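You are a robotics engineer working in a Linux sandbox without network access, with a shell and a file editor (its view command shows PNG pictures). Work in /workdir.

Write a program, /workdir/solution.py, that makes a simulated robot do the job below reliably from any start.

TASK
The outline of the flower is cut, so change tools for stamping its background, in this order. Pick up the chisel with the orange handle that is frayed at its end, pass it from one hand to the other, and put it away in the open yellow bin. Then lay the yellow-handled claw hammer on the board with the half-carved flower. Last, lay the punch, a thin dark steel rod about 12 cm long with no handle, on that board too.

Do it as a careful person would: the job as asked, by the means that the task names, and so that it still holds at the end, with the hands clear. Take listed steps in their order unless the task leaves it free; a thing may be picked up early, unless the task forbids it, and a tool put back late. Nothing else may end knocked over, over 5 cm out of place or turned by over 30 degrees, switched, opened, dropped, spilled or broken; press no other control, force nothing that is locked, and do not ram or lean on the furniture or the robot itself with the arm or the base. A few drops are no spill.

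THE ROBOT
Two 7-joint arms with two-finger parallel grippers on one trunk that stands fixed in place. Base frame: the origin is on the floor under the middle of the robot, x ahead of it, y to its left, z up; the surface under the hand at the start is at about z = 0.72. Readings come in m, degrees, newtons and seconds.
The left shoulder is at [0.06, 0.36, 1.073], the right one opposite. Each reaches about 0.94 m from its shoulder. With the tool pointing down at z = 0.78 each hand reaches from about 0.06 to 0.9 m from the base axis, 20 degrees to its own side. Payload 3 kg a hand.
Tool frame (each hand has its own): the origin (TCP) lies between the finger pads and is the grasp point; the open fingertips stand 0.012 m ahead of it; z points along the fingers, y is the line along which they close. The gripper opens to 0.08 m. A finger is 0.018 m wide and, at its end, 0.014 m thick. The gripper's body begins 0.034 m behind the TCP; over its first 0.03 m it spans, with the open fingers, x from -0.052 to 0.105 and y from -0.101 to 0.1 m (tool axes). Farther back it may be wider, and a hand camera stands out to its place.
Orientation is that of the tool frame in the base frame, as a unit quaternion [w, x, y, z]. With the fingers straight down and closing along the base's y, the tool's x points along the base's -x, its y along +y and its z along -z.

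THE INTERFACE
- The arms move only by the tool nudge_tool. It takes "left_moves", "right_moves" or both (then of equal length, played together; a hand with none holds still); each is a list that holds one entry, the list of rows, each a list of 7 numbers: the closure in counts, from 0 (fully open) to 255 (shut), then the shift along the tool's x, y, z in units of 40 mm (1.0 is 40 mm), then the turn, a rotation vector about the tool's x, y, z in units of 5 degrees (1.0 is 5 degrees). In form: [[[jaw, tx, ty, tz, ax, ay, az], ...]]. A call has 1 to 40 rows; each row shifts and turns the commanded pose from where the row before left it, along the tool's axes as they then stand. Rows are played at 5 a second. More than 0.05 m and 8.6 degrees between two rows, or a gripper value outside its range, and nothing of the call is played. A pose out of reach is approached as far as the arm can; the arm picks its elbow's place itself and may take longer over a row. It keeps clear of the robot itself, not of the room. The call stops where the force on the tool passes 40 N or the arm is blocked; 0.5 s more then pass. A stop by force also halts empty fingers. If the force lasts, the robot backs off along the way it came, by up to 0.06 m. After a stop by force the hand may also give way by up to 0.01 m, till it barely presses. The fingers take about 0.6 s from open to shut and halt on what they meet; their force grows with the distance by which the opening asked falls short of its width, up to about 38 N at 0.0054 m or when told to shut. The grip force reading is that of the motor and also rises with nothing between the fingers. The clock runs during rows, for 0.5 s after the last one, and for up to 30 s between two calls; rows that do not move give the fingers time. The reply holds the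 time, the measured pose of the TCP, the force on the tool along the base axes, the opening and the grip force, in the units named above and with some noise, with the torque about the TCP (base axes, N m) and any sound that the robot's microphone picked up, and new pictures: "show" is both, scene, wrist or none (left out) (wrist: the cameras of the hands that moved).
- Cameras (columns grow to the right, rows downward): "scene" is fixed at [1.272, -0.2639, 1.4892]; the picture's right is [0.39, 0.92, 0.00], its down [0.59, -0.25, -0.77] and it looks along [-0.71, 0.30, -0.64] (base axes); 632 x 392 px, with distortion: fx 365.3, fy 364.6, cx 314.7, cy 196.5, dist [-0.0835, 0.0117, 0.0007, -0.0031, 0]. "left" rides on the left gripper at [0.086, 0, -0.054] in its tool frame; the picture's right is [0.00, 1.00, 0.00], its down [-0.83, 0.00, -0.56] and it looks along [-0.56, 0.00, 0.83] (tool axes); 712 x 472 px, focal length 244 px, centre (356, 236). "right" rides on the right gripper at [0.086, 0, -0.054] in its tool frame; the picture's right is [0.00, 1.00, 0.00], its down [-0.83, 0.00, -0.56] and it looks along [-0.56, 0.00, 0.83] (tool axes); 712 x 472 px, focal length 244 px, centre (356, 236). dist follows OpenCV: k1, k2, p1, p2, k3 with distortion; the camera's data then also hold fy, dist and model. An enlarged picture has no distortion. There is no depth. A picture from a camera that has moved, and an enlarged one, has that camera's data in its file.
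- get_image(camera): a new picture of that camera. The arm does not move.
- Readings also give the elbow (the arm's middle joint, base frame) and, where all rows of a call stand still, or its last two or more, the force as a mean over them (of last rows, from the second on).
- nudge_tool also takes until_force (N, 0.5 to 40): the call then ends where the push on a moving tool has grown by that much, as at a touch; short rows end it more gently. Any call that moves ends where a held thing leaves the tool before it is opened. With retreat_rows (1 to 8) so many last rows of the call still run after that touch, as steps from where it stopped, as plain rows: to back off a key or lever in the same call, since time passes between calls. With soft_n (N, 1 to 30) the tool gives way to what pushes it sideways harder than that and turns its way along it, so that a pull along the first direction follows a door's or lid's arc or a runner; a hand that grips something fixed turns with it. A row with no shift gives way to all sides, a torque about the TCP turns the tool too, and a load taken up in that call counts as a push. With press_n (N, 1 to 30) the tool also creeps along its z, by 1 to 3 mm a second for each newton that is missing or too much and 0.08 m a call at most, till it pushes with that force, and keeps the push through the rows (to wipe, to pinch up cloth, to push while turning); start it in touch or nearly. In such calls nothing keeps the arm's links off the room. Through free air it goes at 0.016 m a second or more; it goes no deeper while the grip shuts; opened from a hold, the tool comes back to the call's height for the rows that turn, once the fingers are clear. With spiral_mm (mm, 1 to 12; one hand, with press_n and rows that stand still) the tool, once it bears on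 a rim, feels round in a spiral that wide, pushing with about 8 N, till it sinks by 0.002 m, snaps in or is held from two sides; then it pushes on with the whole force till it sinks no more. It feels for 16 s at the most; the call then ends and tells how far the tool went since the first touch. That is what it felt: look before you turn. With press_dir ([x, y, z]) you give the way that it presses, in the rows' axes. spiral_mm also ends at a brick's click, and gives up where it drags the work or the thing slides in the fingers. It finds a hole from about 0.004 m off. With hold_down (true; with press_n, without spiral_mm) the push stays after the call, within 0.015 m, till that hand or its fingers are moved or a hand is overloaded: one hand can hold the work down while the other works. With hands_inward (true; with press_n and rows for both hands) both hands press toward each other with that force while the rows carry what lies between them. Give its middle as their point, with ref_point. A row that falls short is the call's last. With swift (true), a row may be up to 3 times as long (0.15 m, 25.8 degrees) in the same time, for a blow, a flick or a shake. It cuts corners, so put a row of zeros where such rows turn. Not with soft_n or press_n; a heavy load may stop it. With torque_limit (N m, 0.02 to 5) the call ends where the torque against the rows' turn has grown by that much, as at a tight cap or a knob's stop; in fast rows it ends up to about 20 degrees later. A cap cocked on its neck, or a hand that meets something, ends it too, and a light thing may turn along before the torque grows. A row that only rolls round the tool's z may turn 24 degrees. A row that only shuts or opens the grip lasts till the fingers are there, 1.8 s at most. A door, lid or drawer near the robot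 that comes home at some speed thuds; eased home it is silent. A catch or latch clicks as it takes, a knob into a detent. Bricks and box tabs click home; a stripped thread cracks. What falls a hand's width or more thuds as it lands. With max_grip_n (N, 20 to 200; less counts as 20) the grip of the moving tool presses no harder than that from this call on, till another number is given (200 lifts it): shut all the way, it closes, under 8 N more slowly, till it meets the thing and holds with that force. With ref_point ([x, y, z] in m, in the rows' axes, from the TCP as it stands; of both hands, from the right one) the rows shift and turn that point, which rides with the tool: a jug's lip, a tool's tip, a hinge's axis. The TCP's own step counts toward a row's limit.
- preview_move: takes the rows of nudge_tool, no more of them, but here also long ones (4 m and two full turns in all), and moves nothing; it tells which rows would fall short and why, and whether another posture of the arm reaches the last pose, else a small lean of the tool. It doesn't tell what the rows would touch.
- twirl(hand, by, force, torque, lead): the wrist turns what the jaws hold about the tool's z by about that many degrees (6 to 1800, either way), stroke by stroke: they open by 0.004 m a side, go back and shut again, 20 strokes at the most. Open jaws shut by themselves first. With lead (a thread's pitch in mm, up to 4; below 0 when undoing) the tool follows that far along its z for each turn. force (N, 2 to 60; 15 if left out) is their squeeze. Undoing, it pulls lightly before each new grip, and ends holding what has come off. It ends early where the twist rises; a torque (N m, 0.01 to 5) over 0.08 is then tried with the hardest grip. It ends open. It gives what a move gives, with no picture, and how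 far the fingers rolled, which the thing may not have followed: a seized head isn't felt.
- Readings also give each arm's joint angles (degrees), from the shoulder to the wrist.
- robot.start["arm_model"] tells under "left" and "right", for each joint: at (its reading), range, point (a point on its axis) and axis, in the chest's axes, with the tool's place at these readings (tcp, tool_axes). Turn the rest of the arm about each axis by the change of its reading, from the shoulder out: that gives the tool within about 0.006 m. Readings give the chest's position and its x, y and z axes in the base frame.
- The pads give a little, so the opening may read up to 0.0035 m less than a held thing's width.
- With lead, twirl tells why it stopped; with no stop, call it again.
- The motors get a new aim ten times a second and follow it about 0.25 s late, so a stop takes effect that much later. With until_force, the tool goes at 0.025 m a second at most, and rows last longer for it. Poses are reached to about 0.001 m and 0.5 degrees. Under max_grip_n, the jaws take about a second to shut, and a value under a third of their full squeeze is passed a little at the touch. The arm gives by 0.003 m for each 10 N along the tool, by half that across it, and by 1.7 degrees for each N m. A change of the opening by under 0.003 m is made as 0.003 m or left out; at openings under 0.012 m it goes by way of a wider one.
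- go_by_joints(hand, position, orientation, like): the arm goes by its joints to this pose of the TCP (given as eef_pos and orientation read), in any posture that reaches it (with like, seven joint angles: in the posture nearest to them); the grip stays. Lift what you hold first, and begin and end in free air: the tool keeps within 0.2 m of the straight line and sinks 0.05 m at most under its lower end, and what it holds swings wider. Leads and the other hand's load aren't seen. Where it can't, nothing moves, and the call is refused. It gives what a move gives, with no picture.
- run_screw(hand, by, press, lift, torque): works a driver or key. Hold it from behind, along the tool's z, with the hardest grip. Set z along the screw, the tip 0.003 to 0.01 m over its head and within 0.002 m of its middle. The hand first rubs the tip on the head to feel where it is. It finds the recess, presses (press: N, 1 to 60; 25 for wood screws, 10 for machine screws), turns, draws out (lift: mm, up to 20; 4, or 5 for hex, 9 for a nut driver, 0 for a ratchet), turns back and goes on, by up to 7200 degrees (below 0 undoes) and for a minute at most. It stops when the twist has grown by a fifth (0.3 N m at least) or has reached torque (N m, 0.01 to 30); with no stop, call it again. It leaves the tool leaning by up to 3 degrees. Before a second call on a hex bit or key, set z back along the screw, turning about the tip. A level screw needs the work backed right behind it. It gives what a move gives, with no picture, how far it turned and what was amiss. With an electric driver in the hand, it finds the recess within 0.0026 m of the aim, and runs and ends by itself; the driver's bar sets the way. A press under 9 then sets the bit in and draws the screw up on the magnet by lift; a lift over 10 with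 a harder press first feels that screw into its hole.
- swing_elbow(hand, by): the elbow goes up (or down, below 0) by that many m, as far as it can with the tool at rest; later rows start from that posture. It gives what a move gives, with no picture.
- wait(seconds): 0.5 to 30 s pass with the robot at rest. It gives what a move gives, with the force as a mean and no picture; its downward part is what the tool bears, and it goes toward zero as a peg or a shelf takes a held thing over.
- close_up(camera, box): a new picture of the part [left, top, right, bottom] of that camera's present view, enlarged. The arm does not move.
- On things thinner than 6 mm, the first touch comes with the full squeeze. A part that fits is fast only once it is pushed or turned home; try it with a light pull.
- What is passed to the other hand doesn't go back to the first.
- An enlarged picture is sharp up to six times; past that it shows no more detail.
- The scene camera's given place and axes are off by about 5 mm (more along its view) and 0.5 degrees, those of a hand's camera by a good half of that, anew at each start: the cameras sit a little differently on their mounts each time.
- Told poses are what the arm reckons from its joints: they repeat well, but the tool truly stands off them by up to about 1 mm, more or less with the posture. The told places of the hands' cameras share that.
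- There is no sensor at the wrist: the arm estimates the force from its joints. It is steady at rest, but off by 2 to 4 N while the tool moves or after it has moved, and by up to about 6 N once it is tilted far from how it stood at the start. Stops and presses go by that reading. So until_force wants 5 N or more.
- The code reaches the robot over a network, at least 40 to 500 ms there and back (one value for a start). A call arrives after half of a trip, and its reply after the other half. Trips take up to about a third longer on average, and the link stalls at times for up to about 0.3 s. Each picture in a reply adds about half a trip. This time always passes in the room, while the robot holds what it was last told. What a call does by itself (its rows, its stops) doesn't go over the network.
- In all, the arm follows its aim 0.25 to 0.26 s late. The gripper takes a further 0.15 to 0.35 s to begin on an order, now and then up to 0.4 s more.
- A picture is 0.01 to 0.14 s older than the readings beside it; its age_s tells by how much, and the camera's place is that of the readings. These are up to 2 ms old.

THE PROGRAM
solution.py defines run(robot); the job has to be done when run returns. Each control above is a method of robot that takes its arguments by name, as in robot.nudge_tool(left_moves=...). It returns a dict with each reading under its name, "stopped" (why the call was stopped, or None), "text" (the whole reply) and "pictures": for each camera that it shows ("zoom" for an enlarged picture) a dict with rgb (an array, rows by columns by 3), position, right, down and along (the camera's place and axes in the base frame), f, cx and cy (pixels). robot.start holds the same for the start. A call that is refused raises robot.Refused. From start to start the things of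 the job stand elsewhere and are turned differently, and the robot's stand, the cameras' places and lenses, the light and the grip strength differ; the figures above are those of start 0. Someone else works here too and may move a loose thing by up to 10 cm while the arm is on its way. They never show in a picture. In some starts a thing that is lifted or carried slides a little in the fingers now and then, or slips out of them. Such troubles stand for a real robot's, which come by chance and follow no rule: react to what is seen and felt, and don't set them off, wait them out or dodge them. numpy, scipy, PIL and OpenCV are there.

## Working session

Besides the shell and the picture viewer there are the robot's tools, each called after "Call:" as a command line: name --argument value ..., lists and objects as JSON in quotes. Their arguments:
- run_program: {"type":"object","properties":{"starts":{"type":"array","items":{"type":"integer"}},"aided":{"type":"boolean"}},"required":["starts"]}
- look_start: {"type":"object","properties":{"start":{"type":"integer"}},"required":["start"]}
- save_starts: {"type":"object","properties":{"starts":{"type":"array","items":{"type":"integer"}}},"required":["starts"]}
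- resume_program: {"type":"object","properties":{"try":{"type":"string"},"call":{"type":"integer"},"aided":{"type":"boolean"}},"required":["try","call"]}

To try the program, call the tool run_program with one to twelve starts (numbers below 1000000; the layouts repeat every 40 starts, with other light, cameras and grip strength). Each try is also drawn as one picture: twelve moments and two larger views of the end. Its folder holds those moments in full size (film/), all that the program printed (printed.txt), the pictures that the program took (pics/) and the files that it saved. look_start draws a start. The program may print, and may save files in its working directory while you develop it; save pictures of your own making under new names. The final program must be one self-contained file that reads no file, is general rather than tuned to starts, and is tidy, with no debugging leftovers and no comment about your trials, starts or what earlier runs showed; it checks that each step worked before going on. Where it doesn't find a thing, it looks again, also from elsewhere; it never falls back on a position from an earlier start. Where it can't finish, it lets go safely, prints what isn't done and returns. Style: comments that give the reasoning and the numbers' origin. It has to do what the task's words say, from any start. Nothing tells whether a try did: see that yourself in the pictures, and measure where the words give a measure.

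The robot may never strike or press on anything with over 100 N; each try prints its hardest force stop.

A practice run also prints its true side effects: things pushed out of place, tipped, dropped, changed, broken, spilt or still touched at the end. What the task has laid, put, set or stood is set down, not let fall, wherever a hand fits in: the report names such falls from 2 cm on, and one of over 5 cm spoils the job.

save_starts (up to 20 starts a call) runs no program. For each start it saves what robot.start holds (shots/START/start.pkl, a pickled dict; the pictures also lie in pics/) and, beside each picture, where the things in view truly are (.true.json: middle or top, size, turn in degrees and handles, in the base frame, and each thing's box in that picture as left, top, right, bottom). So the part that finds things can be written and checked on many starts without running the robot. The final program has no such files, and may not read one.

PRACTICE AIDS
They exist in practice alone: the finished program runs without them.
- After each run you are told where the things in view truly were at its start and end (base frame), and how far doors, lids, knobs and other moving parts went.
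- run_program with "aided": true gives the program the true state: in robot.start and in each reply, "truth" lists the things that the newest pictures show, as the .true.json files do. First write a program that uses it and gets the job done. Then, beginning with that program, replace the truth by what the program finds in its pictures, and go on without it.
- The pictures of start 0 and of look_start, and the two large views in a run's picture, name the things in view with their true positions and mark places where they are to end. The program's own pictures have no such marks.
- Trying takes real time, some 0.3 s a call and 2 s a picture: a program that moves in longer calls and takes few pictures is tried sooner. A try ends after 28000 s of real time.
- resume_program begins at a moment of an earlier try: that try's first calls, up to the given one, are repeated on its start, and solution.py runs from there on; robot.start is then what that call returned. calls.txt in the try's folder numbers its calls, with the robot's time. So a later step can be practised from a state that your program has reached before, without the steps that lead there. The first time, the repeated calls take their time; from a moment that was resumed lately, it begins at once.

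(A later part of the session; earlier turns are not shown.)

```bash
cd /workdir; cat src/40_hand.py src/50_plan.py
```

```text
# ---------------------------------------------------------------------------
# Moving a hand
# ---------------------------------------------------------------------------

# Shut on nothing, the fingers read under 0.0005 m; the blade's flat is 0.003 m.
EMPTY = 0.0008


class Hand:
    """One arm: its readings, its rows, its fingers and what they hold."""

    def __init__(self, robot, readings, name):
        self.robot, self.readings, self.name = robot, readings, name
        self.arm = Arm(robot.start, name)
        self.opening = FULL_OPENING
        self.load = self.hold = None
        self.taken_from = None  # a pose at which the load can be put back
        self.failed = []        # poses at which the hand was held up

    def reading(self, what):
        return np.array(self.readings[f"{self.name}_{what}"], float)

    @property
    def q(self):
        return np.radians(self.reading("joint angles"))

    @property
    def width(self):
        return float(self.reading("grip_width"))

    @property
    def axes(self):
        return Rotation.from_quat(np.roll(self.reading("orientation"), -1)).as_matrix()

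    @property
    def pose(self):
        axes, q = self.axes, self.q
        wound = self.arm.side * (q[6] - q[0] - q[2])
        yaw = wound + wrap(np.arctan2(-axes[0, 1], axes[1, 1]) - wound)
        return np.array([*self.reading("eef_pos"), yaw, np.arctan2(axes[2, 0], -axes[2, 2])])

    @property
    def carry_height(self):
        """High enough to clear the board by 0.02 m even with a load that has swung round."""
        return max(CARRY, BOARD_TOP + 0.022 + self.load.hang(self.hold)) if self.load else CARRY

    def picture(self):
        return self.robot.get_image(camera=self.name)["pictures"][self.name]

    def play(self, rows, **options):
        """Play rows of shifts and turns; returns why they were stopped, if they were."""
        jaw = 255 * (1 - self.opening / FULL_OPENING)
        rows = [[jaw, *map(float, row)] for row in rows]
        for first in range(0, len(rows), 40):
            before = self.pose
            try:
                self.readings.update(self.robot.nudge_tool(
                    **{f"{self.name}_moves": [rows[first:first + 40]]}, **options))
            except self.robot.Refused as refusal:
                raise Setback(f"a move was refused: {refusal}") from None
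            self.check_load(before)
            if self.readings["stopped"]:
                return self.readings["stopped"]
        return None

    def check_load(self, *earlier):
        if self.load and self.width < EMPTY:
            tool, self.load = self.load, None
            raise Slip(tool, [held_pose(pose, self.hold)[:2] for pose in (self.pose, *earlier)])

    def move(self, way, step, turn, **options):
        """Go through the poses of way in straight lines, in rows of at most step and turn."""
        last, axes, rows = self.pose, self.axes, []
        for goal in way:
            change = goal - last
            count = int(max(np.linalg.norm(change[:3]) / step,
                            np.linalg.norm(change[3:]) / turn)) + 1
            for pose in np.linspace(last, goal, count + 1)[1:]:
                new = tool_axes(pose)
                rows.append([*axes.T @ change[:3] / count / 0.04,
                             *Rotation.from_matrix(axes.T @ new).as_rotvec() / (5 * DEG)])
                axes = new
            # The arm lags by a row; a still one keeps it from cutting the corner.
            rows.append([0] * 6)
            last = goal
        return self.play(rows, **options)

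    def go(self, *way):
        """A move through free air, which has to arrive; a load is carried more gently.

        Rows count from the last aim, and that lies beyond a hand which presses on
        something. A second move makes up for it.
        """
        pace = (0.03, 6.5 * DEG) if self.load else (0.04, 8 * DEG)
        stopped = self.move(way, *pace)
        if not stopped and np.linalg.norm(self.pose[:3] - way[-1][:3]) > 0.004:
            stopped = self.move(way[-1:], *pace)
        if stopped or np.linalg.norm(self.pose[:3] - way[-1][:3]) > 0.008:
            self.failed.append(way[-1])
            raise Setback(f"the {self.name} hand did not arrive: {stopped or 'out of reach'}")

    def feel(self, *way, force=7, creep=0.0):
        """A slow move that ends at a touch; tells whether there was one.

        7 N is safely above the reading's drift. The arm stops 0.3 s late and
        yields 0.3 mm a newton, so a last stretch on which a hard touch is to be
        expected is crept at 0.0015 m a row: that adds only 8 N.
        """
        *way, goal = way
        back = [self.pose, *way][-1] - goal
        way.append(goal + back * min(1, creep / np.linalg.norm(back[:3])))
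        return bool(self.move(way, 0.02, 4 * DEG, until_force=force)
                    or creep and self.move([goal], 0.0015, 1 * DEG, until_force=force))

    def open(self, opening):
        self.load, self.opening = None, float(min(opening, FULL_OPENING))
        self.play([[0] * 6] * 2)

    def shut(self):
        self.opening = 0.0
        self.play([[0] * 6] * 3)
        return self.width


# ---------------------------------------------------------------------------
# Choosing grips, places and routes
# ---------------------------------------------------------------------------

# How a tool may be taken: at which stations (the first is the best), with which
# pitches, how far askew (shutting turns the tool into line), and whether the
# camera may be on the side that the tool's axis points to.
Style = namedtuple("Style", "stations pitches skews either_way")
BY_HANDLE = Style([-0.04, -0.05], [15, 25, 5], [0, 10, 20, 30, 42], False)
BY_BLADE = Style([0.078], [15, 25, 5, -8], [0, 10, 20, 30, 42], False)
BY_NECK = Style([-0.08, -0.088, -0.068], [0, -8, 8, 16, 24], [0, 8, 16], True)
BY_SHANK = Style([0, -0.022, 0.022, -0.042, 0.042], [0, -10, 10, -20, 20, 30, 37],
                 [0, 15, 30, 42, 54], True)

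Grip = namedtuple("Grip", "hand pose hold opening cost")
Drag = namedtuple("Drag", "hand pose closing shift cost")


def deepest(width):
    """The most depth at which a round thing is still pinched, rather than squeezed out.

    The fingertips then meet it 0.4 of its radius, or 24 degrees, above its middle.
    """
    return TIP + 0.2 * width


def shortfall(gap, wanted):
    """A cost that is zero at the wanted gap and one at no gap."""
    return np.maximum(1 - gap / wanted, 0) ** 2


class Planner:
    """Knows where the bin and the board are, and keeps the arms clear."""

    def __init__(self, hands):
        self.hands = hands
        self.bin = self.board = None

    def other(self, hand):
        return next(h for h in self.hands if h is not hand)

    def support(self, xy):
        """Height of what lies under points: the bench, the board or the bin's floor."""
        z = np.full(np.shape(xy)[:-1], TABLE)
        for place, size, top in ((self.board, (BOARD_LENGTH, BOARD_WIDTH), BOARD_TOP),
                                 (self.bin, (BIN_LENGTH, BIN_WIDTH), BIN_FLOOR)):
            if place is not None:
                z[(2 * np.abs(to_local(xy, place)) < size).all(-1)] = top
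        return z

    def ground_under(self, poses, opening):
        """The highest support under the fingertips, with 0.003 m to spare all round."""
        half = np.broadcast_to(opening, len(poses))[:, None] / 2
        x, side, y = grid([-0.012, 0.012], [-1, 1], [-0.003, 0.017]).T
        return self.support(hand_points(poses, x, side * (half + y), TIP)).max(1)

    def clearance(self, hand, q, poses, load=None, alone=False):
        """Least gap of arm, fingers and load to the bin, the bench and the other arm."""
        centres, radii = hand.arm.body(q), hand.arm.spheres[:, 3]
        gap = (centres[..., 2] - radii).min(1) - TABLE
        if not alone:
            arm = self.other(hand).arm
            others = arm.body(self.other(hand).q[None])[0, arm.outline]
            apart = np.linalg.norm(centres[:, hand.arm.outline, None] - others, axis=-1)
            apart -= radii[hand.arm.outline, None] + arm.spheres[arm.outline, 3]
            gap = np.minimum(gap, apart.min((1, 2)) - 0.02)
        if self.bin is not None:
            parts = [(centres, radii), (finger_points(poses, 0.05), 0.012)]
            if load:
                tool, hold = load
                parts.append((points_on(held_pose(poses, hold), tool.spheres), tool.spheres[:, 2]))
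                swung = np.linspace(0, tool.hang(hold) - 0.015, 6)[:, None] * [0, 0, -1]
                parts.append((poses[:, None, :3] + swung, 0.015))
            for points, radius in parts:
                gap = np.minimum(gap, (gap_to_bin(points, self.bin) - radius).min(1))
        return gap

    def rate(self, hand, poses, load=None, alone=True):
        """Cost of poses for a hand: infinite out of reach or in collision."""
        q, reached = hand.arm.postures(poses)
        gap = self.clearance(hand, q, poses, load, alone)
        to_end = np.minimum(q - hand.arm.limits[:, 0], hand.arm.limits[:, 1] - q).min(1)
        # The arm is straight at 27 degrees of the elbow's joint.
        cost = (4 * shortfall(gap, 0.03) + 2 * shortfall(to_end, 20 * DEG)
                + 2 * shortfall(q[:, 3] - 27 * DEG, 25 * DEG))
        for pose in hand.failed:
            cost += 3 * (np.abs(poses - pose) < [0.03, 0.03, 0.12, 12 * DEG, 7 * DEG]).all(1)
        return np.where(reached & (gap > 0.004), cost, np.inf)

    def route(self, hand, goals, costs, ends=None, alone=False):
        """The way to the best goal that the arm can follow from its present posture.

        The hand goes up, across and down, no higher than it must, and from the
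        goal on to its end pose, if there is one. A load had better go round the
        bin than over it: what slips in there cannot be reached again. Far out,
        a leaning hand cannot turn all round; it is then drawn in to 0.5 m from
        the shoulder and turned there, upright. Returns the goal's index and the way.
        """
        load = (hand.load, hand.hold) if hand.load else None
        ends = goals if ends is None else ends
        order = np.argsort(costs)[:np.isfinite(costs).sum()]
        now = self.clearance(hand, hand.q[None], hand.pose[None], load, alone)[0]
        for first, drawn_in in grid(range(0, min(len(order), 48), 8), [0, 1]):
            index, rise, bend = grid(order[first:first + 8], [0, 0.05, 0.1, 0.15, 0.2, 0.28],
                                     [0, -0.25, 0.25] if load else [0]).T
            index = index.astype(int)
            start = np.tile(hand.pose, (len(index), 1))
            up, over = (at_height(poses, np.maximum(poses[:, 2], hand.carry_height + rise))
                        for poses in (start, goals[index]))
            halfway = shifted((up + over) / 2, bend[:, None] * (over - up)[:, [1, 0]] * [-1, 1])
            between = [halfway.copy(), halfway.copy()]
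            if drawn_in:
                shoulder = hand.arm.shoulder[:2]
                for poses, beside in zip(between, (up, over)):
                    poses[:, :2] = shoulder + 0.5 * unit(halfway[:, :2] - shoulder)
                    poses[:, 3:] = beside[:, 3:] * [1, 0]
            corners = np.array([start, up, *between, over, goals[index], ends[index]])
            counts = (4, 12, 12 * drawn_in, 12, 4, 4)
            path = np.vstack([np.linspace(a, b, count + 1)[1:]
                              for a, b, count in zip(corners, corners[1:], counts)])
            q, followed, gaps = np.tile(hand.q, (len(index), 1)), True, np.zeros(path.shape[:2])
            for step, poses in enumerate(path):
                q, reached = hand.arm.solve(poses, q, 12)
                followed = followed & reached
                gaps[step] = self.clearance(hand, q, poses, load, alone)
            clear = followed & (gaps.min(0) > min(0.003, now - 0.002)) & (gaps[-1] > 0.003)
            cost = (costs[index] + 2 * rise + np.abs(bend) + 4 * shortfall(gaps[4:-8].min(0), 0.03)
                    + 2 * shortfall(gaps[-8:].min(0), 0.02))
            if load:
                aside = gap_to_bin(at_height(path[..., :3], BIN_RIM), self.bin)
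                cost += 8 * shortfall(np.maximum(aside, 0), 0.08).mean(0)
            if clear.any():
                best = np.where(clear, cost, np.inf).argmin()
                way = corners[range(6) if bend[best] or drawn_in else [0, 1, 4, 5], best]
                moves = np.abs(np.diff(way, axis=0)).max(1) > 1e-6
                return index[best], way[1:][moves] if moves.any() else way[-1:]
        raise Setback(f"no clear way for the {hand.name} hand")

    def grips(self, hand, tool, pose, style, clutter):
        """All the ways for a hand to take a tool that is at pose, the best first.

        0.012 m of play on either side covers the camera's error several times;
        where there is no room for that, half of it has to do.
        """
        if np.linalg.norm(pose[:2] - hand.arm.shoulder[:2]) > REACH:
            return []
        skews = np.unique(np.outer([-1, 1], style.skews)) * DEG
        station, pitch, skew, turns, play = grid(
            style.stations, np.array(style.pitches) * DEG, skews,
            np.arange(-2, 2, 1 if style.either_way else 2), [0.012, 0.006]).T
        yaw = (pose[3] + skew) % (2 * np.pi) + turns * np.pi
        yaw = np.where(yaw > 2 * np.pi, yaw - 4 * np.pi, yaw)
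        width = np.array([tool.width_at(s) for s in station])
        opening = (width + 2 * play) / np.cos(skew) + 0.018 * np.abs(np.tan(skew))
        opening = np.minimum(opening, FULL_OPENING)
        on_axis = np.column_stack([pose[:3] + station[:, None] * axis_of(pose), yaw, pitch])
        # The pads' middle goes on the axis, unless a fingertip's lower corner
        # would then come within 0.002 m of what is under it.
        ground = self.ground_under(on_axis, opening)
        least = (ground + 0.002 + 0.008 * np.abs(np.sin(pitch)) - on_axis[:, 2]) / np.cos(pitch)
        depth = np.maximum(PAD, least + TIP)
        poses = backed_off(on_axis, depth[:, None])
        dip = np.where(turns % 2, np.pi - pose[4], pose[4]) - pitch
        cost = (self.rate(hand, poses) + 15 * np.abs(station - style.stations[0])
                + (skew / (30 * DEG)) ** 2 + 0.7 * (pitch / (25 * DEG) - style.pitches[0] / 25) ** 2
                + 0.1 * np.abs(yaw - hand.pose[3]) + 1.5 * (play < 0.012) + 4 * (depth > TIP + 0.002)
                + 3 * clutter(finger_points(poses, opening)[:, :2]).sum(1))
        cost[depth > deepest(width)] = np.inf
        return [Grip(hand, poses[i], Hold(station[i], depth[i], dip[i]), opening[i], cost[i])
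                for i in np.argsort(cost)[:np.isfinite(cost).sum()]]

    def drags(self, hand, tool, pose, shifts, shift_costs, clutter):
        """Ways to draw a tool along by a fingertip on its back, the best first.

        The open hand's farther finger reaches 0.047 m past any grip, and by closing
        it can draw 0.03 m where the hand has no room to move. Next to the board's
        edge, it is set on just one half of the back.
        """
        off, aside, yaw, pitch, side = grid(
            [0, -0.025, 0.025], [0, -0.007, 0.007], np.arange(-200, 201, 10) * DEG,
            np.array([0, -10, 10, -20, 20, 30]) * DEG, [-1, 1]).T
        back = points_on(pose, np.column_stack([tool.balance + off, aside]))
        poses = raised(np.column_stack([back, yaw, pitch]), tool.width_at(tool.balance) / 2)
        ground = poses[:, 2] - 0.002
        # A leaning fingertip touches with its lower edge.
        edge, finger = -0.008 * np.sign(pitch)[:, None], side[:, None] * (FULL_OPENING / 2 + 0.007)
        poses[:, :3] = hand_points(poses, -edge, -finger, -TIP)[:, 0]
        idle = hand_points(poses, 0, -finger, TIP)[:, 0]
        cost = (self.rate(hand, poses) + 40 * np.abs(off) + 150 * np.abs(aside) + np.abs(pitch)
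                + 0.1 * np.abs(yaw - hand.pose[3]) + 3 * clutter(idle))
        cost[self.ground_under(poses, FULL_OPENING) > ground] = np.inf
        index, shift, closes = grid(np.argsort(cost)[:60], np.arange(len(shifts)), [0, 1]).T
        closing = 0.03 * closes
        moves = shifts[shift] + (closing * side[index])[:, None] * across(yaw[index])
        moves[np.linalg.norm(moves, axis=1) < 0.015] = 0
        ends = shifted(poses[index], moves)
        cost = cost[index] + shift_costs[shift] + self.rate(hand, ends) + 0.3 * closes
        cost[self.ground_under(ends, FULL_OPENING - 2 * closing) > ground[index]] = np.inf
        return [Drag(hand, poses[index[i]], closing[i], moves[i], cost[i])
                for i in np.argsort(cost)[:np.isfinite(cost).sum()]]

    def shifts(self, hands, tool, pose, style, clutter):
        """Shifts that may bring a tool to where one of hands can take it, and their costs.

        One that does not yet do so counts by how near it brings the tool to an arm.
        """
        far, angle = grid([0.03, 0.06, 0.1], np.arange(8) * 45 * DEG + pose[3]).T
        shifts, costs = far[:, None] * heading(angle), []
        for shift in shifts:
            moved = shifted(pose, shift)
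            swept = points_on(np.linspace(pose, moved, 6), tool.spheres)
            blocked = (self.support(swept) > swept[..., 2]) | (gap_to_bin(swept, self.bin) < 0.005)
            cost = min(min([grip.cost for grip in self.grips(hand, tool, moved, style, clutter)]
                           + [20 + 100 * np.linalg.norm(moved[:2] - hand.arm.shoulder[:2])])
                       for hand in hands)
            costs.append(np.inf if blocked[1:].sum(1).max() > blocked[0].sum()
                         else cost + 10 * np.linalg.norm(shift) + 6 * clutter(swept[2:]).mean())
        return shifts, np.array(costs)

    def board_places(self, hand, tool, hold, beside=None):
        """Hand poses that lay a tool on the board, and their costs.

        beside is the pose of the hammer, if it lies there already.
        """
        if tool is HAMMER:
            spots = grid([-0.015, 0, 0.015], [-0.02, -0.01, 0, 0.01, 0.02],
                         np.add.outer([0, 180], [-8, -4, 0, 4, 8]).ravel() * DEG)
        else:
            spots = grid(np.linspace(-0.12, 0.12, 9), np.linspace(-0.064, 0.064, 17),
                         np.arange(0, 360, 10) * DEG)
        lying = tool.lying(np.column_stack([to_world(spots[:, :2], self.board),
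                                            self.board[2] + spots[:, 2]]), BOARD_TOP)
        poses = holding_pose(lying, hold)
        margin = board_margin(tool, lying, self.board)
        cost = np.where(margin > 0.008, 4 * shortfall(margin, 0.03), np.inf)
        if tool is HAMMER:
            # With its handle over to the far side it leaves room for the punch.
            butt = to_local(points_on(lying, np.array([[0.1, 0]]))[:, 0], self.board)
            cost -= 15 * butt[:, 1] * np.sign(across(self.board[2])[0])
        elif beside is not None:
            keep = np.isfinite(cost)
            poses, lying, cost = poses[keep], lying[keep], cost[keep]
            parts = np.concatenate([points_on(lying, tool.spheres), finger_points(poses, 0.024),
                                    low_corners(poses)], 1)
            apart = np.linalg.norm(parts[:, :, None] - points_on(beside, HAMMER.spheres), axis=-1)
            gap = (apart - HAMMER.spheres[:, 2]).min((1, 2)) - 0.008
            cost += np.where(gap > 0.003, 4 * shortfall(gap, 0.025), np.inf)
        poses, source = windings(poses[np.isfinite(cost)])
        cost = cost[np.isfinite(cost)][source]
        return poses, cost + self.rate(hand, poses, (tool, hold))

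    def bin_ways(self, hand, hold):
        """Ways that lay the chisel into the bin, each from over its rim, and their costs.

        The hand is wider than the bin, so at the end its body stays 0.002 m over
        the rim and the chisel slopes down to its butt on the floor. It is only
        0.012 m shorter than the floor, so it lies a little across. The tip is
        better at the closed end: at the other one it could catch on the low wall.
        """
        ways, costs = [], []
        slopes = np.linspace(10, 50, 161) * DEG
        for askew, end in grid(np.array([-21, -16, -10, 10, 16, 21]) * DEG, [0, np.pi]):
            yaw = self.bin[2] + end + askew
            butt = to_world([0 if end else -0.006, 0], self.bin) - 0.09 * heading(yaw)
            lasts = holding_pose(on_its_butt(butt, yaw, slopes),
                                 hold._replace(dip=max(hold.dip, -22 * DEG)))
            palm = lasts[:, 2] + PALM * np.cos(lasts[:, 4]) - 0.018 * np.abs(np.sin(lasts[:, 4]))
            way = [lasts[np.argmax(palm > BIN_RIM + 0.002)]]
            if hold.dip < -50 * DEG:
                # Upright, it would jam. The hand leans it to 50 degrees with the butt
                # just off the floor; from there on the floor turns it in the fingers.
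                leaning = on_its_butt(butt + 0.025 * heading(yaw), yaw,
                                      np.linspace(-hold.dip, 50 * DEG, 5))
                way[:0] = raised(holding_pose(leaning, hold), 0.004)
            way = np.array([at_height(way[0], BIN_RIM + CHISEL.hang(hold) + 0.025), *way])
            for winding in (0, 2 * np.pi):
                way[:, 3] = yaw % (2 * np.pi) - winding
                ways.append(way.copy())
                costs.append(1.0 * (not end) + abs(abs(askew) - 16 * DEG) / (10 * DEG))
        ways = np.array(ways)
        # Rated from a little higher, since the fingers do belong into the bin.
        rates = self.rate(hand, raised(ways, 0.06).reshape(-1, 5)).reshape(len(ways), -1)
        return ways, costs + rates.max(1)

    def meeting(self, giver, taker):
        """Poses of the giving hand that offer the chisel upright, and their costs.

        They lie low, away from the bin and past the board's middle, so that a chisel
        that slips stays on the bench and within reach.
        """
        side = taker.arm.side
        chisel = grid([0.54, 0.6, 0.66, 0.72], side * np.array([-0.24, -0.18, -0.12, -0.06, 0]),
                      [0.92, 0.95], side * np.array([60, 90, 120]) * DEG, [HANGING.dip])
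        giving, taking = holding_pose(chisel, giver.hold), taking_poses(chisel)
        taking = self.rate(taker, raised(taking, 0.06).reshape(-1, 5)).reshape(len(chisel), -1)
        cost = (self.rate(giver, giving) + taking.min(1) + 5 * chisel[:, 2]
                + 2 * np.linalg.norm(giving[:, :2] - giver.pose[:2], axis=1)
                + 4 * shortfall(gap_to_bin(at_height(giving[:, :3], TABLE), self.bin), 0.3)
                + 2 * np.linalg.norm(giving[:, :2] - self.bin[:2], axis=1)
                + shortfall(giving[:, 0] - self.board[0], 0.08)
                + 0.5 * np.abs(giving[:, 3] - giver.pose[3]))
        return giving, cost

    def viewpoints(self, hand, target, distance):
        """Poses whose camera looks down on a point from about that distance."""
        yaw, pitch, lean, far = grid(np.arange(-180, 181, 30) * DEG, np.array([0, 15, 30]) * DEG,
                                     np.array([0, 15, 30]) * DEG, [1, 1.25]).T
        # The camera looks 34 degrees off the tool's z; the fingers come in at 50.
        lean = np.minimum(lean, 36 * DEG - pitch)
        sight = np.column_stack([heading(yaw) * np.sin(lean)[:, None], -np.cos(lean)])
        camera = target - distance * far[:, None] * sight
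        poses = np.column_stack([camera, yaw, pitch])
        poses[:, :3] -= tool_axes(poses) @ CAMERA
        cost = (self.rate(hand, poses) + 0.5 * np.abs(yaw - hand.pose[3]) + 2 * (far - 1)
                + np.linalg.norm(poses[:, :3] - hand.pose[:3], axis=1)
                + (lean / (35 * DEG)) ** 2 + ((lean + pitch - 25 * DEG) / (35 * DEG)) ** 2)
        if self.bin is not None and gap_to_bin(target, self.bin) > 0:
            line = np.linspace(target + [0, 0, 0.03], camera, 12, axis=1)
            cost += 3 * shortfall(np.maximum(gap_to_bin(line[:, 2:], self.bin).min(1), 0), 0.06)
        return poses, np.where(poses[:, 2] >= CARRY + 0.02, cost, np.inf)

    def side_steps(self, view, target):
        """Poses 0.08 m from that of a view, best across its picture and toward the target.

        The hand does not turn, so that errors of the camera's mount cancel in depth.
        """
        hand, turns = view.hand, np.arange(8) * 45 * DEG
        steps = 0.08 * across(hand.pose[3] + turns)
        poses = shifted(hand.pose, steps)
        return poses, (self.rate(hand, poses) + np.abs(np.sin(turns))
                       + 10 * np.linalg.norm(view.origin[:2] + steps - target, axis=1))


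# The chisel is passed and carried hanging from the end of its blade. That way
# it cannot swing round, and its tip stays 0.01 m short of the hand's body.
HANGING = Hold(station=0.078, depth=PAD, dip=-90 * DEG)


def on_its_butt(xy, yaw, slopes):
    """Poses of the chisel with its butt, 0.035 m across, on the bin's floor at xy."""
    z = BIN_FLOOR + 0.0155 * np.cos(slopes) + 0.0085 * np.sin(slopes)
    poses = np.column_stack(np.broadcast_arrays(*xy, z, yaw, -slopes))
    poses[:, :3] += 0.097 * axis_of(poses)
    return poses


def taking_poses(chisel):
    """Poses that take the blade from above, closing across the giver's fingers.

    Only in that direction can the chisel have turned in them, so that is where
    the taker needs its whole opening.
    """
    poses = np.repeat(chisel[..., None, :], 4, -2)
    poses[..., :3] += HANGING.station * axis_of(poses) + [0, 0, HANGING.depth]
    poses[..., 3] = poses[..., 3] % np.pi + np.array([-1.5, -0.5, 0.5, 1.5]) * np.pi
    poses[..., 4] = 0
    return poses


def backed_off(poses, by):
    poses = np.array(poses)
    poses[..., :3] -= by * tool_axes(poses)[..., 2]
    return poses
```

```bash
cd /workdir; cat src/60_job.py
```

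```text
# ---------------------------------------------------------------------------
# The job
# ---------------------------------------------------------------------------

# A camera sees 0.2 m round a spot well enough, so these spots cover the bench.
SCAN = list(grid([0.45, 0.65, 0.85], np.linspace(-0.42, 0.54, 6)))
TRIES = 12


def count_near(spots, point, within):
    return sum(np.linalg.norm(np.subtract(spot[:2], point[:2])) < within for spot in spots)


class Job:
    def __init__(self, robot):
        readings = dict(robot.start)
        self.hands = [Hand(robot, readings, name) for name in ("left", "right")]
        self.plan = Planner(self.hands)
        self.leads = {}                  # for each tool, the spots at which to look first
        self.doubts = defaultdict(list)  # and those at which it only seemed to lie
        self.laid = {}                   # poses of the tools that were seen on the board
        self.taker = None                # the hand that the chisel was passed to

    # -- getting about --

    def holder(self, tool):
        return next((hand for hand in self.hands if hand.load is tool), None)

    def travel(self, hand, goals, costs, ends=None, alone=False):
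        index, way = self.plan.route(hand, goals, costs, ends, alone)
        hand.go(*way)
        return index

    def park(self, hand):
        """Up and out to the hand's own side, where it is in nobody's way."""
        side = hand.arm.side
        if side * hand.pose[1] < 0.42 or hand.pose[2] < 1.0:
            poses = grid([0.45], [0.5 * side], [1.05], -side * np.arange(4) * 45 * DEG, [0])
            costs = self.plan.rate(hand, poses) + np.abs(poses[:, 3] - hand.pose[3])
            self.travel(hand, poses, costs, alone=True)

    def make_room(self, hand, target):
        """Park the other hand if it is near where this one is to work."""
        other = self.plan.other(hand)
        if other.arm.side * (other.pose[1] - target[1]) < 0.45:
            self.park(other)

    def view(self, xy, distance):
        """A picture from over a spot, by the hand that is at work or else the nearer one."""
        hand = min(self.hands, key=lambda h: (not h.load, np.linalg.norm(h.arm.shoulder[:2] - xy)))
        self.make_room(hand, xy)
        self.travel(hand, *self.plan.viewpoints(hand, np.array([*xy, TABLE]), distance))
        if not hand.load and hand.opening < FULL_OPENING:
            hand.open(FULL_OPENING)
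        return View(hand)

    def two_views(self, xy, distance):
        first = self.view(xy, distance)
        self.travel(first.hand, *self.plan.side_steps(first, xy))
        return [first, View(first.hand)]

    # -- finding things --

    def survey(self):
        """Find the bin and the board, and note where each tool seems to lie.

        From 0.4 m the cameras pass high over everything.
        """
        spots = [(0.55, 0.27), (0.85, 0.25), (0.55, -0.27), (0.85, -0.25)]
        views = [self.view(spot, 0.4) for spot in spots]
        more = iter(SCAN)
        while True:
            self.plan.bin, self.plan.board = find_box(BIN, views), find_box(BOARD, views)
            if self.plan.bin is not None and self.plan.board is not None:
                break
            spot = next(more, None)
            if spot is None:
                raise Setback("the bin or the board is nowhere to be seen")
            views = views[-3:] + [self.view(spot, 0.4)]
        for tool in (CHISEL, HAMMER, PUNCH):
            fits = [fit._replace(score=fit.score + looks_right(tool, [view], fit))
                    for view in views for fit in tool_fits(tool, [view], self.plan.support)[:3]]
            self.leads[tool] = [fit.where[:2] for fit in best_first(fits)[:4]]

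    def search(self, tool):
        """A tool's pose and the view that showed it, or None if it is nowhere.

        Only a look from right above counts; anything like the tool that shows
        farther off is the next spot to look at. The thin punch needs a nearer look.
        """
        first = self.leads[tool][0]
        spots = self.leads[tool] + sorted(SCAN, key=lambda spot: np.linalg.norm(spot - first))
        looked = []
        while spots:
            spot = spots.pop(0)
            if count_near(looked, spot, 0.05):
                continue
            looked.append(spot)
            try:
                views = self.two_views(spot, 0.25 if tool is PUNCH else 0.32)
            except Slip:
                raise
            except Setback:
                continue
            fits = [fit for fit in tool_fits(tool, views, self.plan.support)
                    if count_near(self.doubts[tool], fit.where, 0.02) < 2]
            right = [fit for fit in fits if looks_right(tool, views, fit)]
            for pose, _ in right[:1]:
                if count_near(looked, pose, 0.09) or self.in_bin(pose):
                    self.leads[tool] = [pose[:2]]
                    return pose, views[0]
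            spots[:0] = [fit.where[:2] for fit in right[:1] or fits[:2] if fit.score > 0.4]
        self.doubts[tool].clear()
        return None

    def locate(self, tool):
        found = self.search(tool)
        if not found:
            raise Setback(f"the {tool.name} is nowhere to be seen")
        return found

    def refit(self, box, view, old):
        """The place of the bin or the board in a new view; the old one if it is hidden."""
        place = find_box(box, [view], old)
        return old if place is None else place

    def in_bin(self, pose):
        return gap_to_bin(pose[:3], self.plan.bin) < 0

    # -- picking up and setting down --

    def hover(self, choices, height):
        """Bring a hand over the best grip or drag that it can get to, and return that one."""
        for options in sorted(filter(None, choices), key=lambda options: options[0].cost):
            hand, poses = options[0].hand, np.array([option.pose for option in options])
            self.make_room(hand, poses[0])
            try:
                index, way = self.plan.route(hand, raised(poses, height),
                                             np.array([option.cost for option in options]), poses)
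            except Setback:
                continue
            hand.open(getattr(options[index], "opening", FULL_OPENING))
            hand.go(*way)
            return options[index]
        return None

    def choices(self, hands, tool, found, style, onward):
        """For each hand its grips; onward(grip) is the cost of going on from one."""
        pose, view = found
        choices = []
        for hand in hands:
            later, grips = {}, []
            for grip in self.plan.grips(hand, tool, pose, style, clutter_around(view, pose)):
                if grip.hold not in later and len(later) < 8:
                    later[grip.hold] = onward(grip)
                if np.isfinite(later.get(grip.hold, np.inf)):
                    grips.append(grip._replace(cost=grip.cost + later[grip.hold]))
            choices.append(sorted(grips, key=lambda grip: grip.cost))
        return choices

    def draw_out(self, hands, tool, found, style):
        """Draw a tool that none of hands can take to a better place.

        0.003 m below the touch, the fingertip presses with 4 to 9 N.
        """
        pose, view = found
        clutter = clutter_around(view, pose)
        shifts, costs = self.plan.shifts(hands, tool, pose, style, clutter)
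        drag = self.hover([self.plan.drags(hand, tool, pose, shifts, costs, clutter)
                           for hand in self.hands], 0.03)
        if drag is None:
            raise Setback(f"no hand can get at the {tool.name}")
        hand = drag.hand
        touched = hand.feel(raised(drag.pose, -0.007), creep=0.014)
        if touched and hand.pose[2] < drag.pose[2] + 0.007:
            pressed = raised(hand.pose, -0.003)
            hand.feel(pressed, force=20)
            hand.open(FULL_OPENING - 2 * drag.closing)
            if drag.shift.any():
                hand.feel(shifted(hand.pose, drag.shift), force=20)
        else:
            hand.failed.append(drag.pose)
        hand.go(raised(hand.pose, 0.04))

    def pick(self, hands, tool, found, style, onward):
        """Take up a tool that was found, and return the hand that has it."""
        grip = self.hover(self.choices(hands, tool, found, style, onward), HOVER)
        if grip is None:
            self.draw_out(hands, tool, found, style)
            raise Setback(f"the {tool.name} lay where no hand could take it")
        hand, goal, pose = grip.hand, grip.pose, found[0]
        for height in (HOVER, 0.04):
            if height < HOVER:
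                hand.go(raised(goal, height))
            seen = confirm(tool, View(hand), pose)
            if seen is None:
                self.doubts[tool].append(pose)
                raise Setback(f"the {tool.name} is no longer where it was")
            if height == HOVER:
                goal, pose = moved_along(goal, place_of(pose), place_of(seen)), seen
        hold, expected = grip.hold, tool.width_at(grip.hold.station)
        if hand.feel(goal, creep=0.005):
            hold = hold._replace(depth=hold.depth + hand.pose[2] - goal[2])
            if hold.depth > deepest(expected):
                hand.failed.append(goal)
                raise Setback(f"the fingers came down on something by the {tool.name}")
            hand.go(raised(hand.pose, 0.0015))
        # The pads give by up to 0.0035 m, and a blade is 0.003 m or 0.012 m by how it lies.
        width = hand.shut()
        if width < EMPTY or abs(width - expected) > 0.008:
            hand.open(grip.opening)
            hand.failed.append(goal)
            self.doubts[tool].append(pose)
            raise Setback(f"the fingers missed the {tool.name}")
        hand.load, hand.hold = tool, hold
        if self.in_bin(pose):
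            hand.go(at_height(goal, hand.carry_height + BIN_RIM - BOARD_TOP))
        else:
            hand.taken_from = goal
            hand.go(at_height(goal, max(hand.carry_height, goal[2] + 0.03)))
        return hand

    def set_down(self, hand, goal):
        """Lower the load till it bears, let go and rise.

        A tool that has swung round in the fingers is levelled by what it comes down
        on; the hammer takes 12 N for that. If it jams on its end, the hand goes on
        slantwise, away from that end. The aim lies deep enough to reach the bench.
        """
        force = 12 if hand.load is HAMMER else 8
        away = (-np.sign(hand.load.heavy_end(hand.hold))
                * heading(place_of(held_pose(goal, hand.hold))[2]))
        for _ in range(2):
            touched = hand.feel(raised(goal, -0.035), force=force, creep=0.049)
            # The pads reach 0.012 m past the TCP, so it cannot have slid down farther.
            high = hand.pose[2] - goal[2]
            if touched and high < TIP:
                hand.open(hand.width + 0.014)
                hand.go(raised(hand.pose, HOVER))
                return
            goal = goal + [*away * high / 2, 0, 0, 0]
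        hand.failed.append(goal)
        raise Setback(f"the {hand.load.name} does not come to lie")

    def put_back(self, hand):
        poses = hand.taken_from[None]
        self.make_room(hand, hand.taken_from)
        self.leads[hand.load] = [hand.taken_from[:2]]
        self.travel(hand, at_height(poses, hand.carry_height), np.zeros(1), poses)
        self.set_down(hand, hand.taken_from)

    # -- the chisel --

    def hand_over(self, giver):
        """The giver holds the chisel upright and the other hand takes it from above."""
        taker = self.plan.other(giver)
        self.park(taker)
        self.travel(giver, *self.plan.meeting(giver, taker))
        goals = taking_poses(held_pose(giver.pose, giver.hold))
        above = raised(goals, 0.06)
        taker.open(FULL_OPENING)
        index = self.travel(taker, above, self.plan.rate(taker, above), goals)
        giver.check_load()
        giver.hold = station_by_butt(giver)
        goal = goals[index]
        goal[:3] = taking_poses(held_pose(giver.pose, giver.hold))[0, :3]
        if taker.feel(goal):
            # The tip has met the hand's body; it belongs 0.012 m farther out.
            taker.go(raised(taker.pose, 0.012))
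        if taker.shut() < EMPTY:
            taker.open(FULL_OPENING)
            taker.go(raised(goal, 0.1))
            self.park(taker)
            self.put_back(giver)
            raise Setback("the blade was missed")
        taker.load, taker.hold, self.taker = CHISEL, HANGING, taker
        taker.taken_from = at_height(goal, self.plan.support(goal[:2]) + 0.02)
        giver.open(0.06)
        giver.go(backed_off(giver.pose, 0.1))
        taker.check_load()

    def put_in_bin(self, hand):
        self.make_room(hand, self.plan.bin)
        for _ in range(4):
            planned, hold = self.plan.bin, hand.hold
            ways, costs = self.plan.bin_ways(hand, hold)
            index = self.travel(hand, ways[:, 0], costs)
            view = View(hand)
            self.plan.bin = find_box(BIN, [view], planned)
            if self.plan.bin is None:
                self.plan.bin = planned
                self.plan.bin = self.refit(BIN, self.view(planned[:2], 0.45), planned)
                continue
            if hold.dip != HANGING.dip:
                hand.hold = dip_by_handle(hand, view)
            if about_same(planned, self.plan.bin) and abs(hand.hold.dip - hold.dip) < 10 * DEG:
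                break
        else:
            raise Setback("the bin cannot be made out")
        way = moved_along(ways[index], planned, self.plan.bin)
        hand.go(way[0])
        if hold.dip == HANGING.dip:
            # The height at which the butt meets the floor tells how far the blade has slid.
            touched = hand.feel(raised(way[1], -0.025), creep=0.04)
            slid = hand.pose[2] - way[1, 2] + 0.004
            if not touched or slid > 0.03:
                hand.go(at_height(hand.pose, way[0, 2]))
                raise Setback("the chisel did not find the bin's floor")
            hand.hold = hold._replace(station=hold.station + slid)
            way = self.plan.bin_ways(hand, hand.hold)[0][index]
            way[:, 3] = hand.pose[3]
        if len(way) > 2:
            hand.feel(*way[1:-1], force=14)
        if hand.feel(way[-1], force=12, creep=0.006) and hand.pose[2] > way[-1, 2] + 0.004:
            hand.failed.append(way[-1])
            hand.go(at_height(hand.pose, way[0, 2]))
            raise Setback("the chisel met something on its way into the bin")
        hand.open(hand.width + 0.02)
        self.leads[CHISEL] = [self.plan.bin[:2]]
        hand.go(raised(hand.pose, 0.1))

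    def is_stowed(self, found):
        """Whether the chisel is in the bin, with no blade sticking out that could be taken."""
        pose, view = found
        return self.in_bin(pose) and not self.plan.grips(self.taker, CHISEL, pose, BY_BLADE,
                                                         clutter_around(view, pose))

    def stow_chisel(self):
        """Once it has been passed, only the taking hand may pick the chisel up again."""
        def into_bin(hand):
            return self.plan.bin_ways(hand, HANGING)[1].min()
        if not self.holder(CHISEL):
            found = self.locate(CHISEL)
            if not self.taker:
                giver = self.pick(self.hands, CHISEL, found, BY_HANDLE,
                                  lambda grip: into_bin(self.plan.other(grip.hand)))
                giver.hold = station_by_butt(giver)
            elif self.is_stowed(found):
                return
            else:
                self.pick([self.taker], CHISEL, found, BY_BLADE, lambda grip: into_bin(grip.hand))
                self.taker.hold = dip_by_handle(self.taker, View(self.taker))
        if not self.taker:
            self.hand_over(self.holder(CHISEL))
        self.put_in_bin(self.taker)
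        # The walls may hide it; it was felt on the floor, so it is in if it is nowhere else.
        found = self.search(CHISEL)
        if found:
            self.plan.bin = self.refit(BIN, found[1], self.plan.bin)
            if not self.is_stowed(found):
                raise Setback("the chisel is not inside the bin")

    # -- the hammer and the punch --

    def look_at_board(self):
        """See where the board is, and which of the tools laid on it lie within its edges.

        The hammer's outline has the claw on both sides, hence the 0.01 m of grace.
        """
        view = self.view(self.plan.board[:2], 0.32)
        self.plan.board = self.refit(BOARD, view, self.plan.board)
        for tool, pose in list(self.laid.items()):
            self.leads[tool] = [self.laid.pop(tool)[:2]]
            seen = confirm(tool, view, pose)
            pose = self.locate(tool)[0] if seen is None else seen
            if board_margin(tool, pose, self.plan.board) > -0.01:
                self.laid[tool] = pose

    def lay(self, tool):
        def places(hand, hold):
            return self.plan.board_places(hand, tool, hold, self.laid.get(HAMMER))
        hand = self.holder(tool)
        if hand:
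            self.look_at_board()
        else:
            self.laid.pop(tool, None)
            hand = self.pick(self.hands, tool, self.locate(tool),
                             BY_NECK if tool is HAMMER else BY_SHANK,
                             lambda grip: places(grip.hand, grip.hold)[1].min(initial=np.inf))
        self.make_room(hand, self.plan.board)
        for _ in range(3):
            planned = self.plan.board
            poses, costs = places(hand, hand.hold)
            goal = poses[self.travel(hand, at_height(poses, hand.carry_height + 0.01), costs, poses)]
            self.plan.board = self.refit(BOARD, View(hand), planned)
            if about_same(planned, self.plan.board):
                break
        else:
            raise Setback("the board cannot be made out")
        self.set_down(hand, goal)
        self.laid[tool] = tool.lying(place_of(held_pose(hand.pose, hand.hold)), BOARD_TOP)
        self.look_at_board()
        if tool not in self.laid:
            raise Setback(f"the {tool.name} is not on the board")

    # -- the whole --

    def persist(self, step, *args):
        """Try a step till it works, and tell whether it did.

        A grip that has led nowhere twice is given up for another one.
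        """
        stuck = 0
        for _ in range(TRIES):
            try:
                if stuck >= 2:
                    stuck = 0
                    self.free_hands()
                step(*args)
                return True
            except Slip as slip:
                print(f"Once more: {slip}.")
                self.leads[slip.tool] = slip.spots
            except Setback as setback:
                print(f"Once more: {setback}.")
            stuck = stuck + 1 if any(hand.load for hand in self.hands) else 0
        return False

    def work(self):
        """Do the steps in their order; returns those that are not done."""
        todo = ["putting the chisel into the bin", "laying the hammer", "laying the punch"]
        if not (self.persist(self.survey) and self.persist(self.stow_chisel)):
            return todo
        for _ in range(3):
            if not self.persist(self.lay, HAMMER):
                return todo[1:]
            if not self.persist(self.lay, PUNCH):
                return todo[2:]
            if HAMMER in self.laid:
                return []
        return todo[1:2]

    def free_hands(self):
        for hand in self.hands:
            if hand.load:
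                self.put_back(hand)
                hand.failed.append(hand.taken_from)

    def clear_hands(self):
        self.free_hands()
        for hand in sorted(self.hands, key=lambda hand: -hand.arm.side * hand.pose[1]):
            self.park(hand)


def run(robot):
    job = Job(robot)
    left_over = job.work()
    if not job.persist(job.clear_hands):
        left_over.append("clearing the hands")
    print(f"Not done: {', '.join(left_over)}." if left_over else "The job is done.")
```

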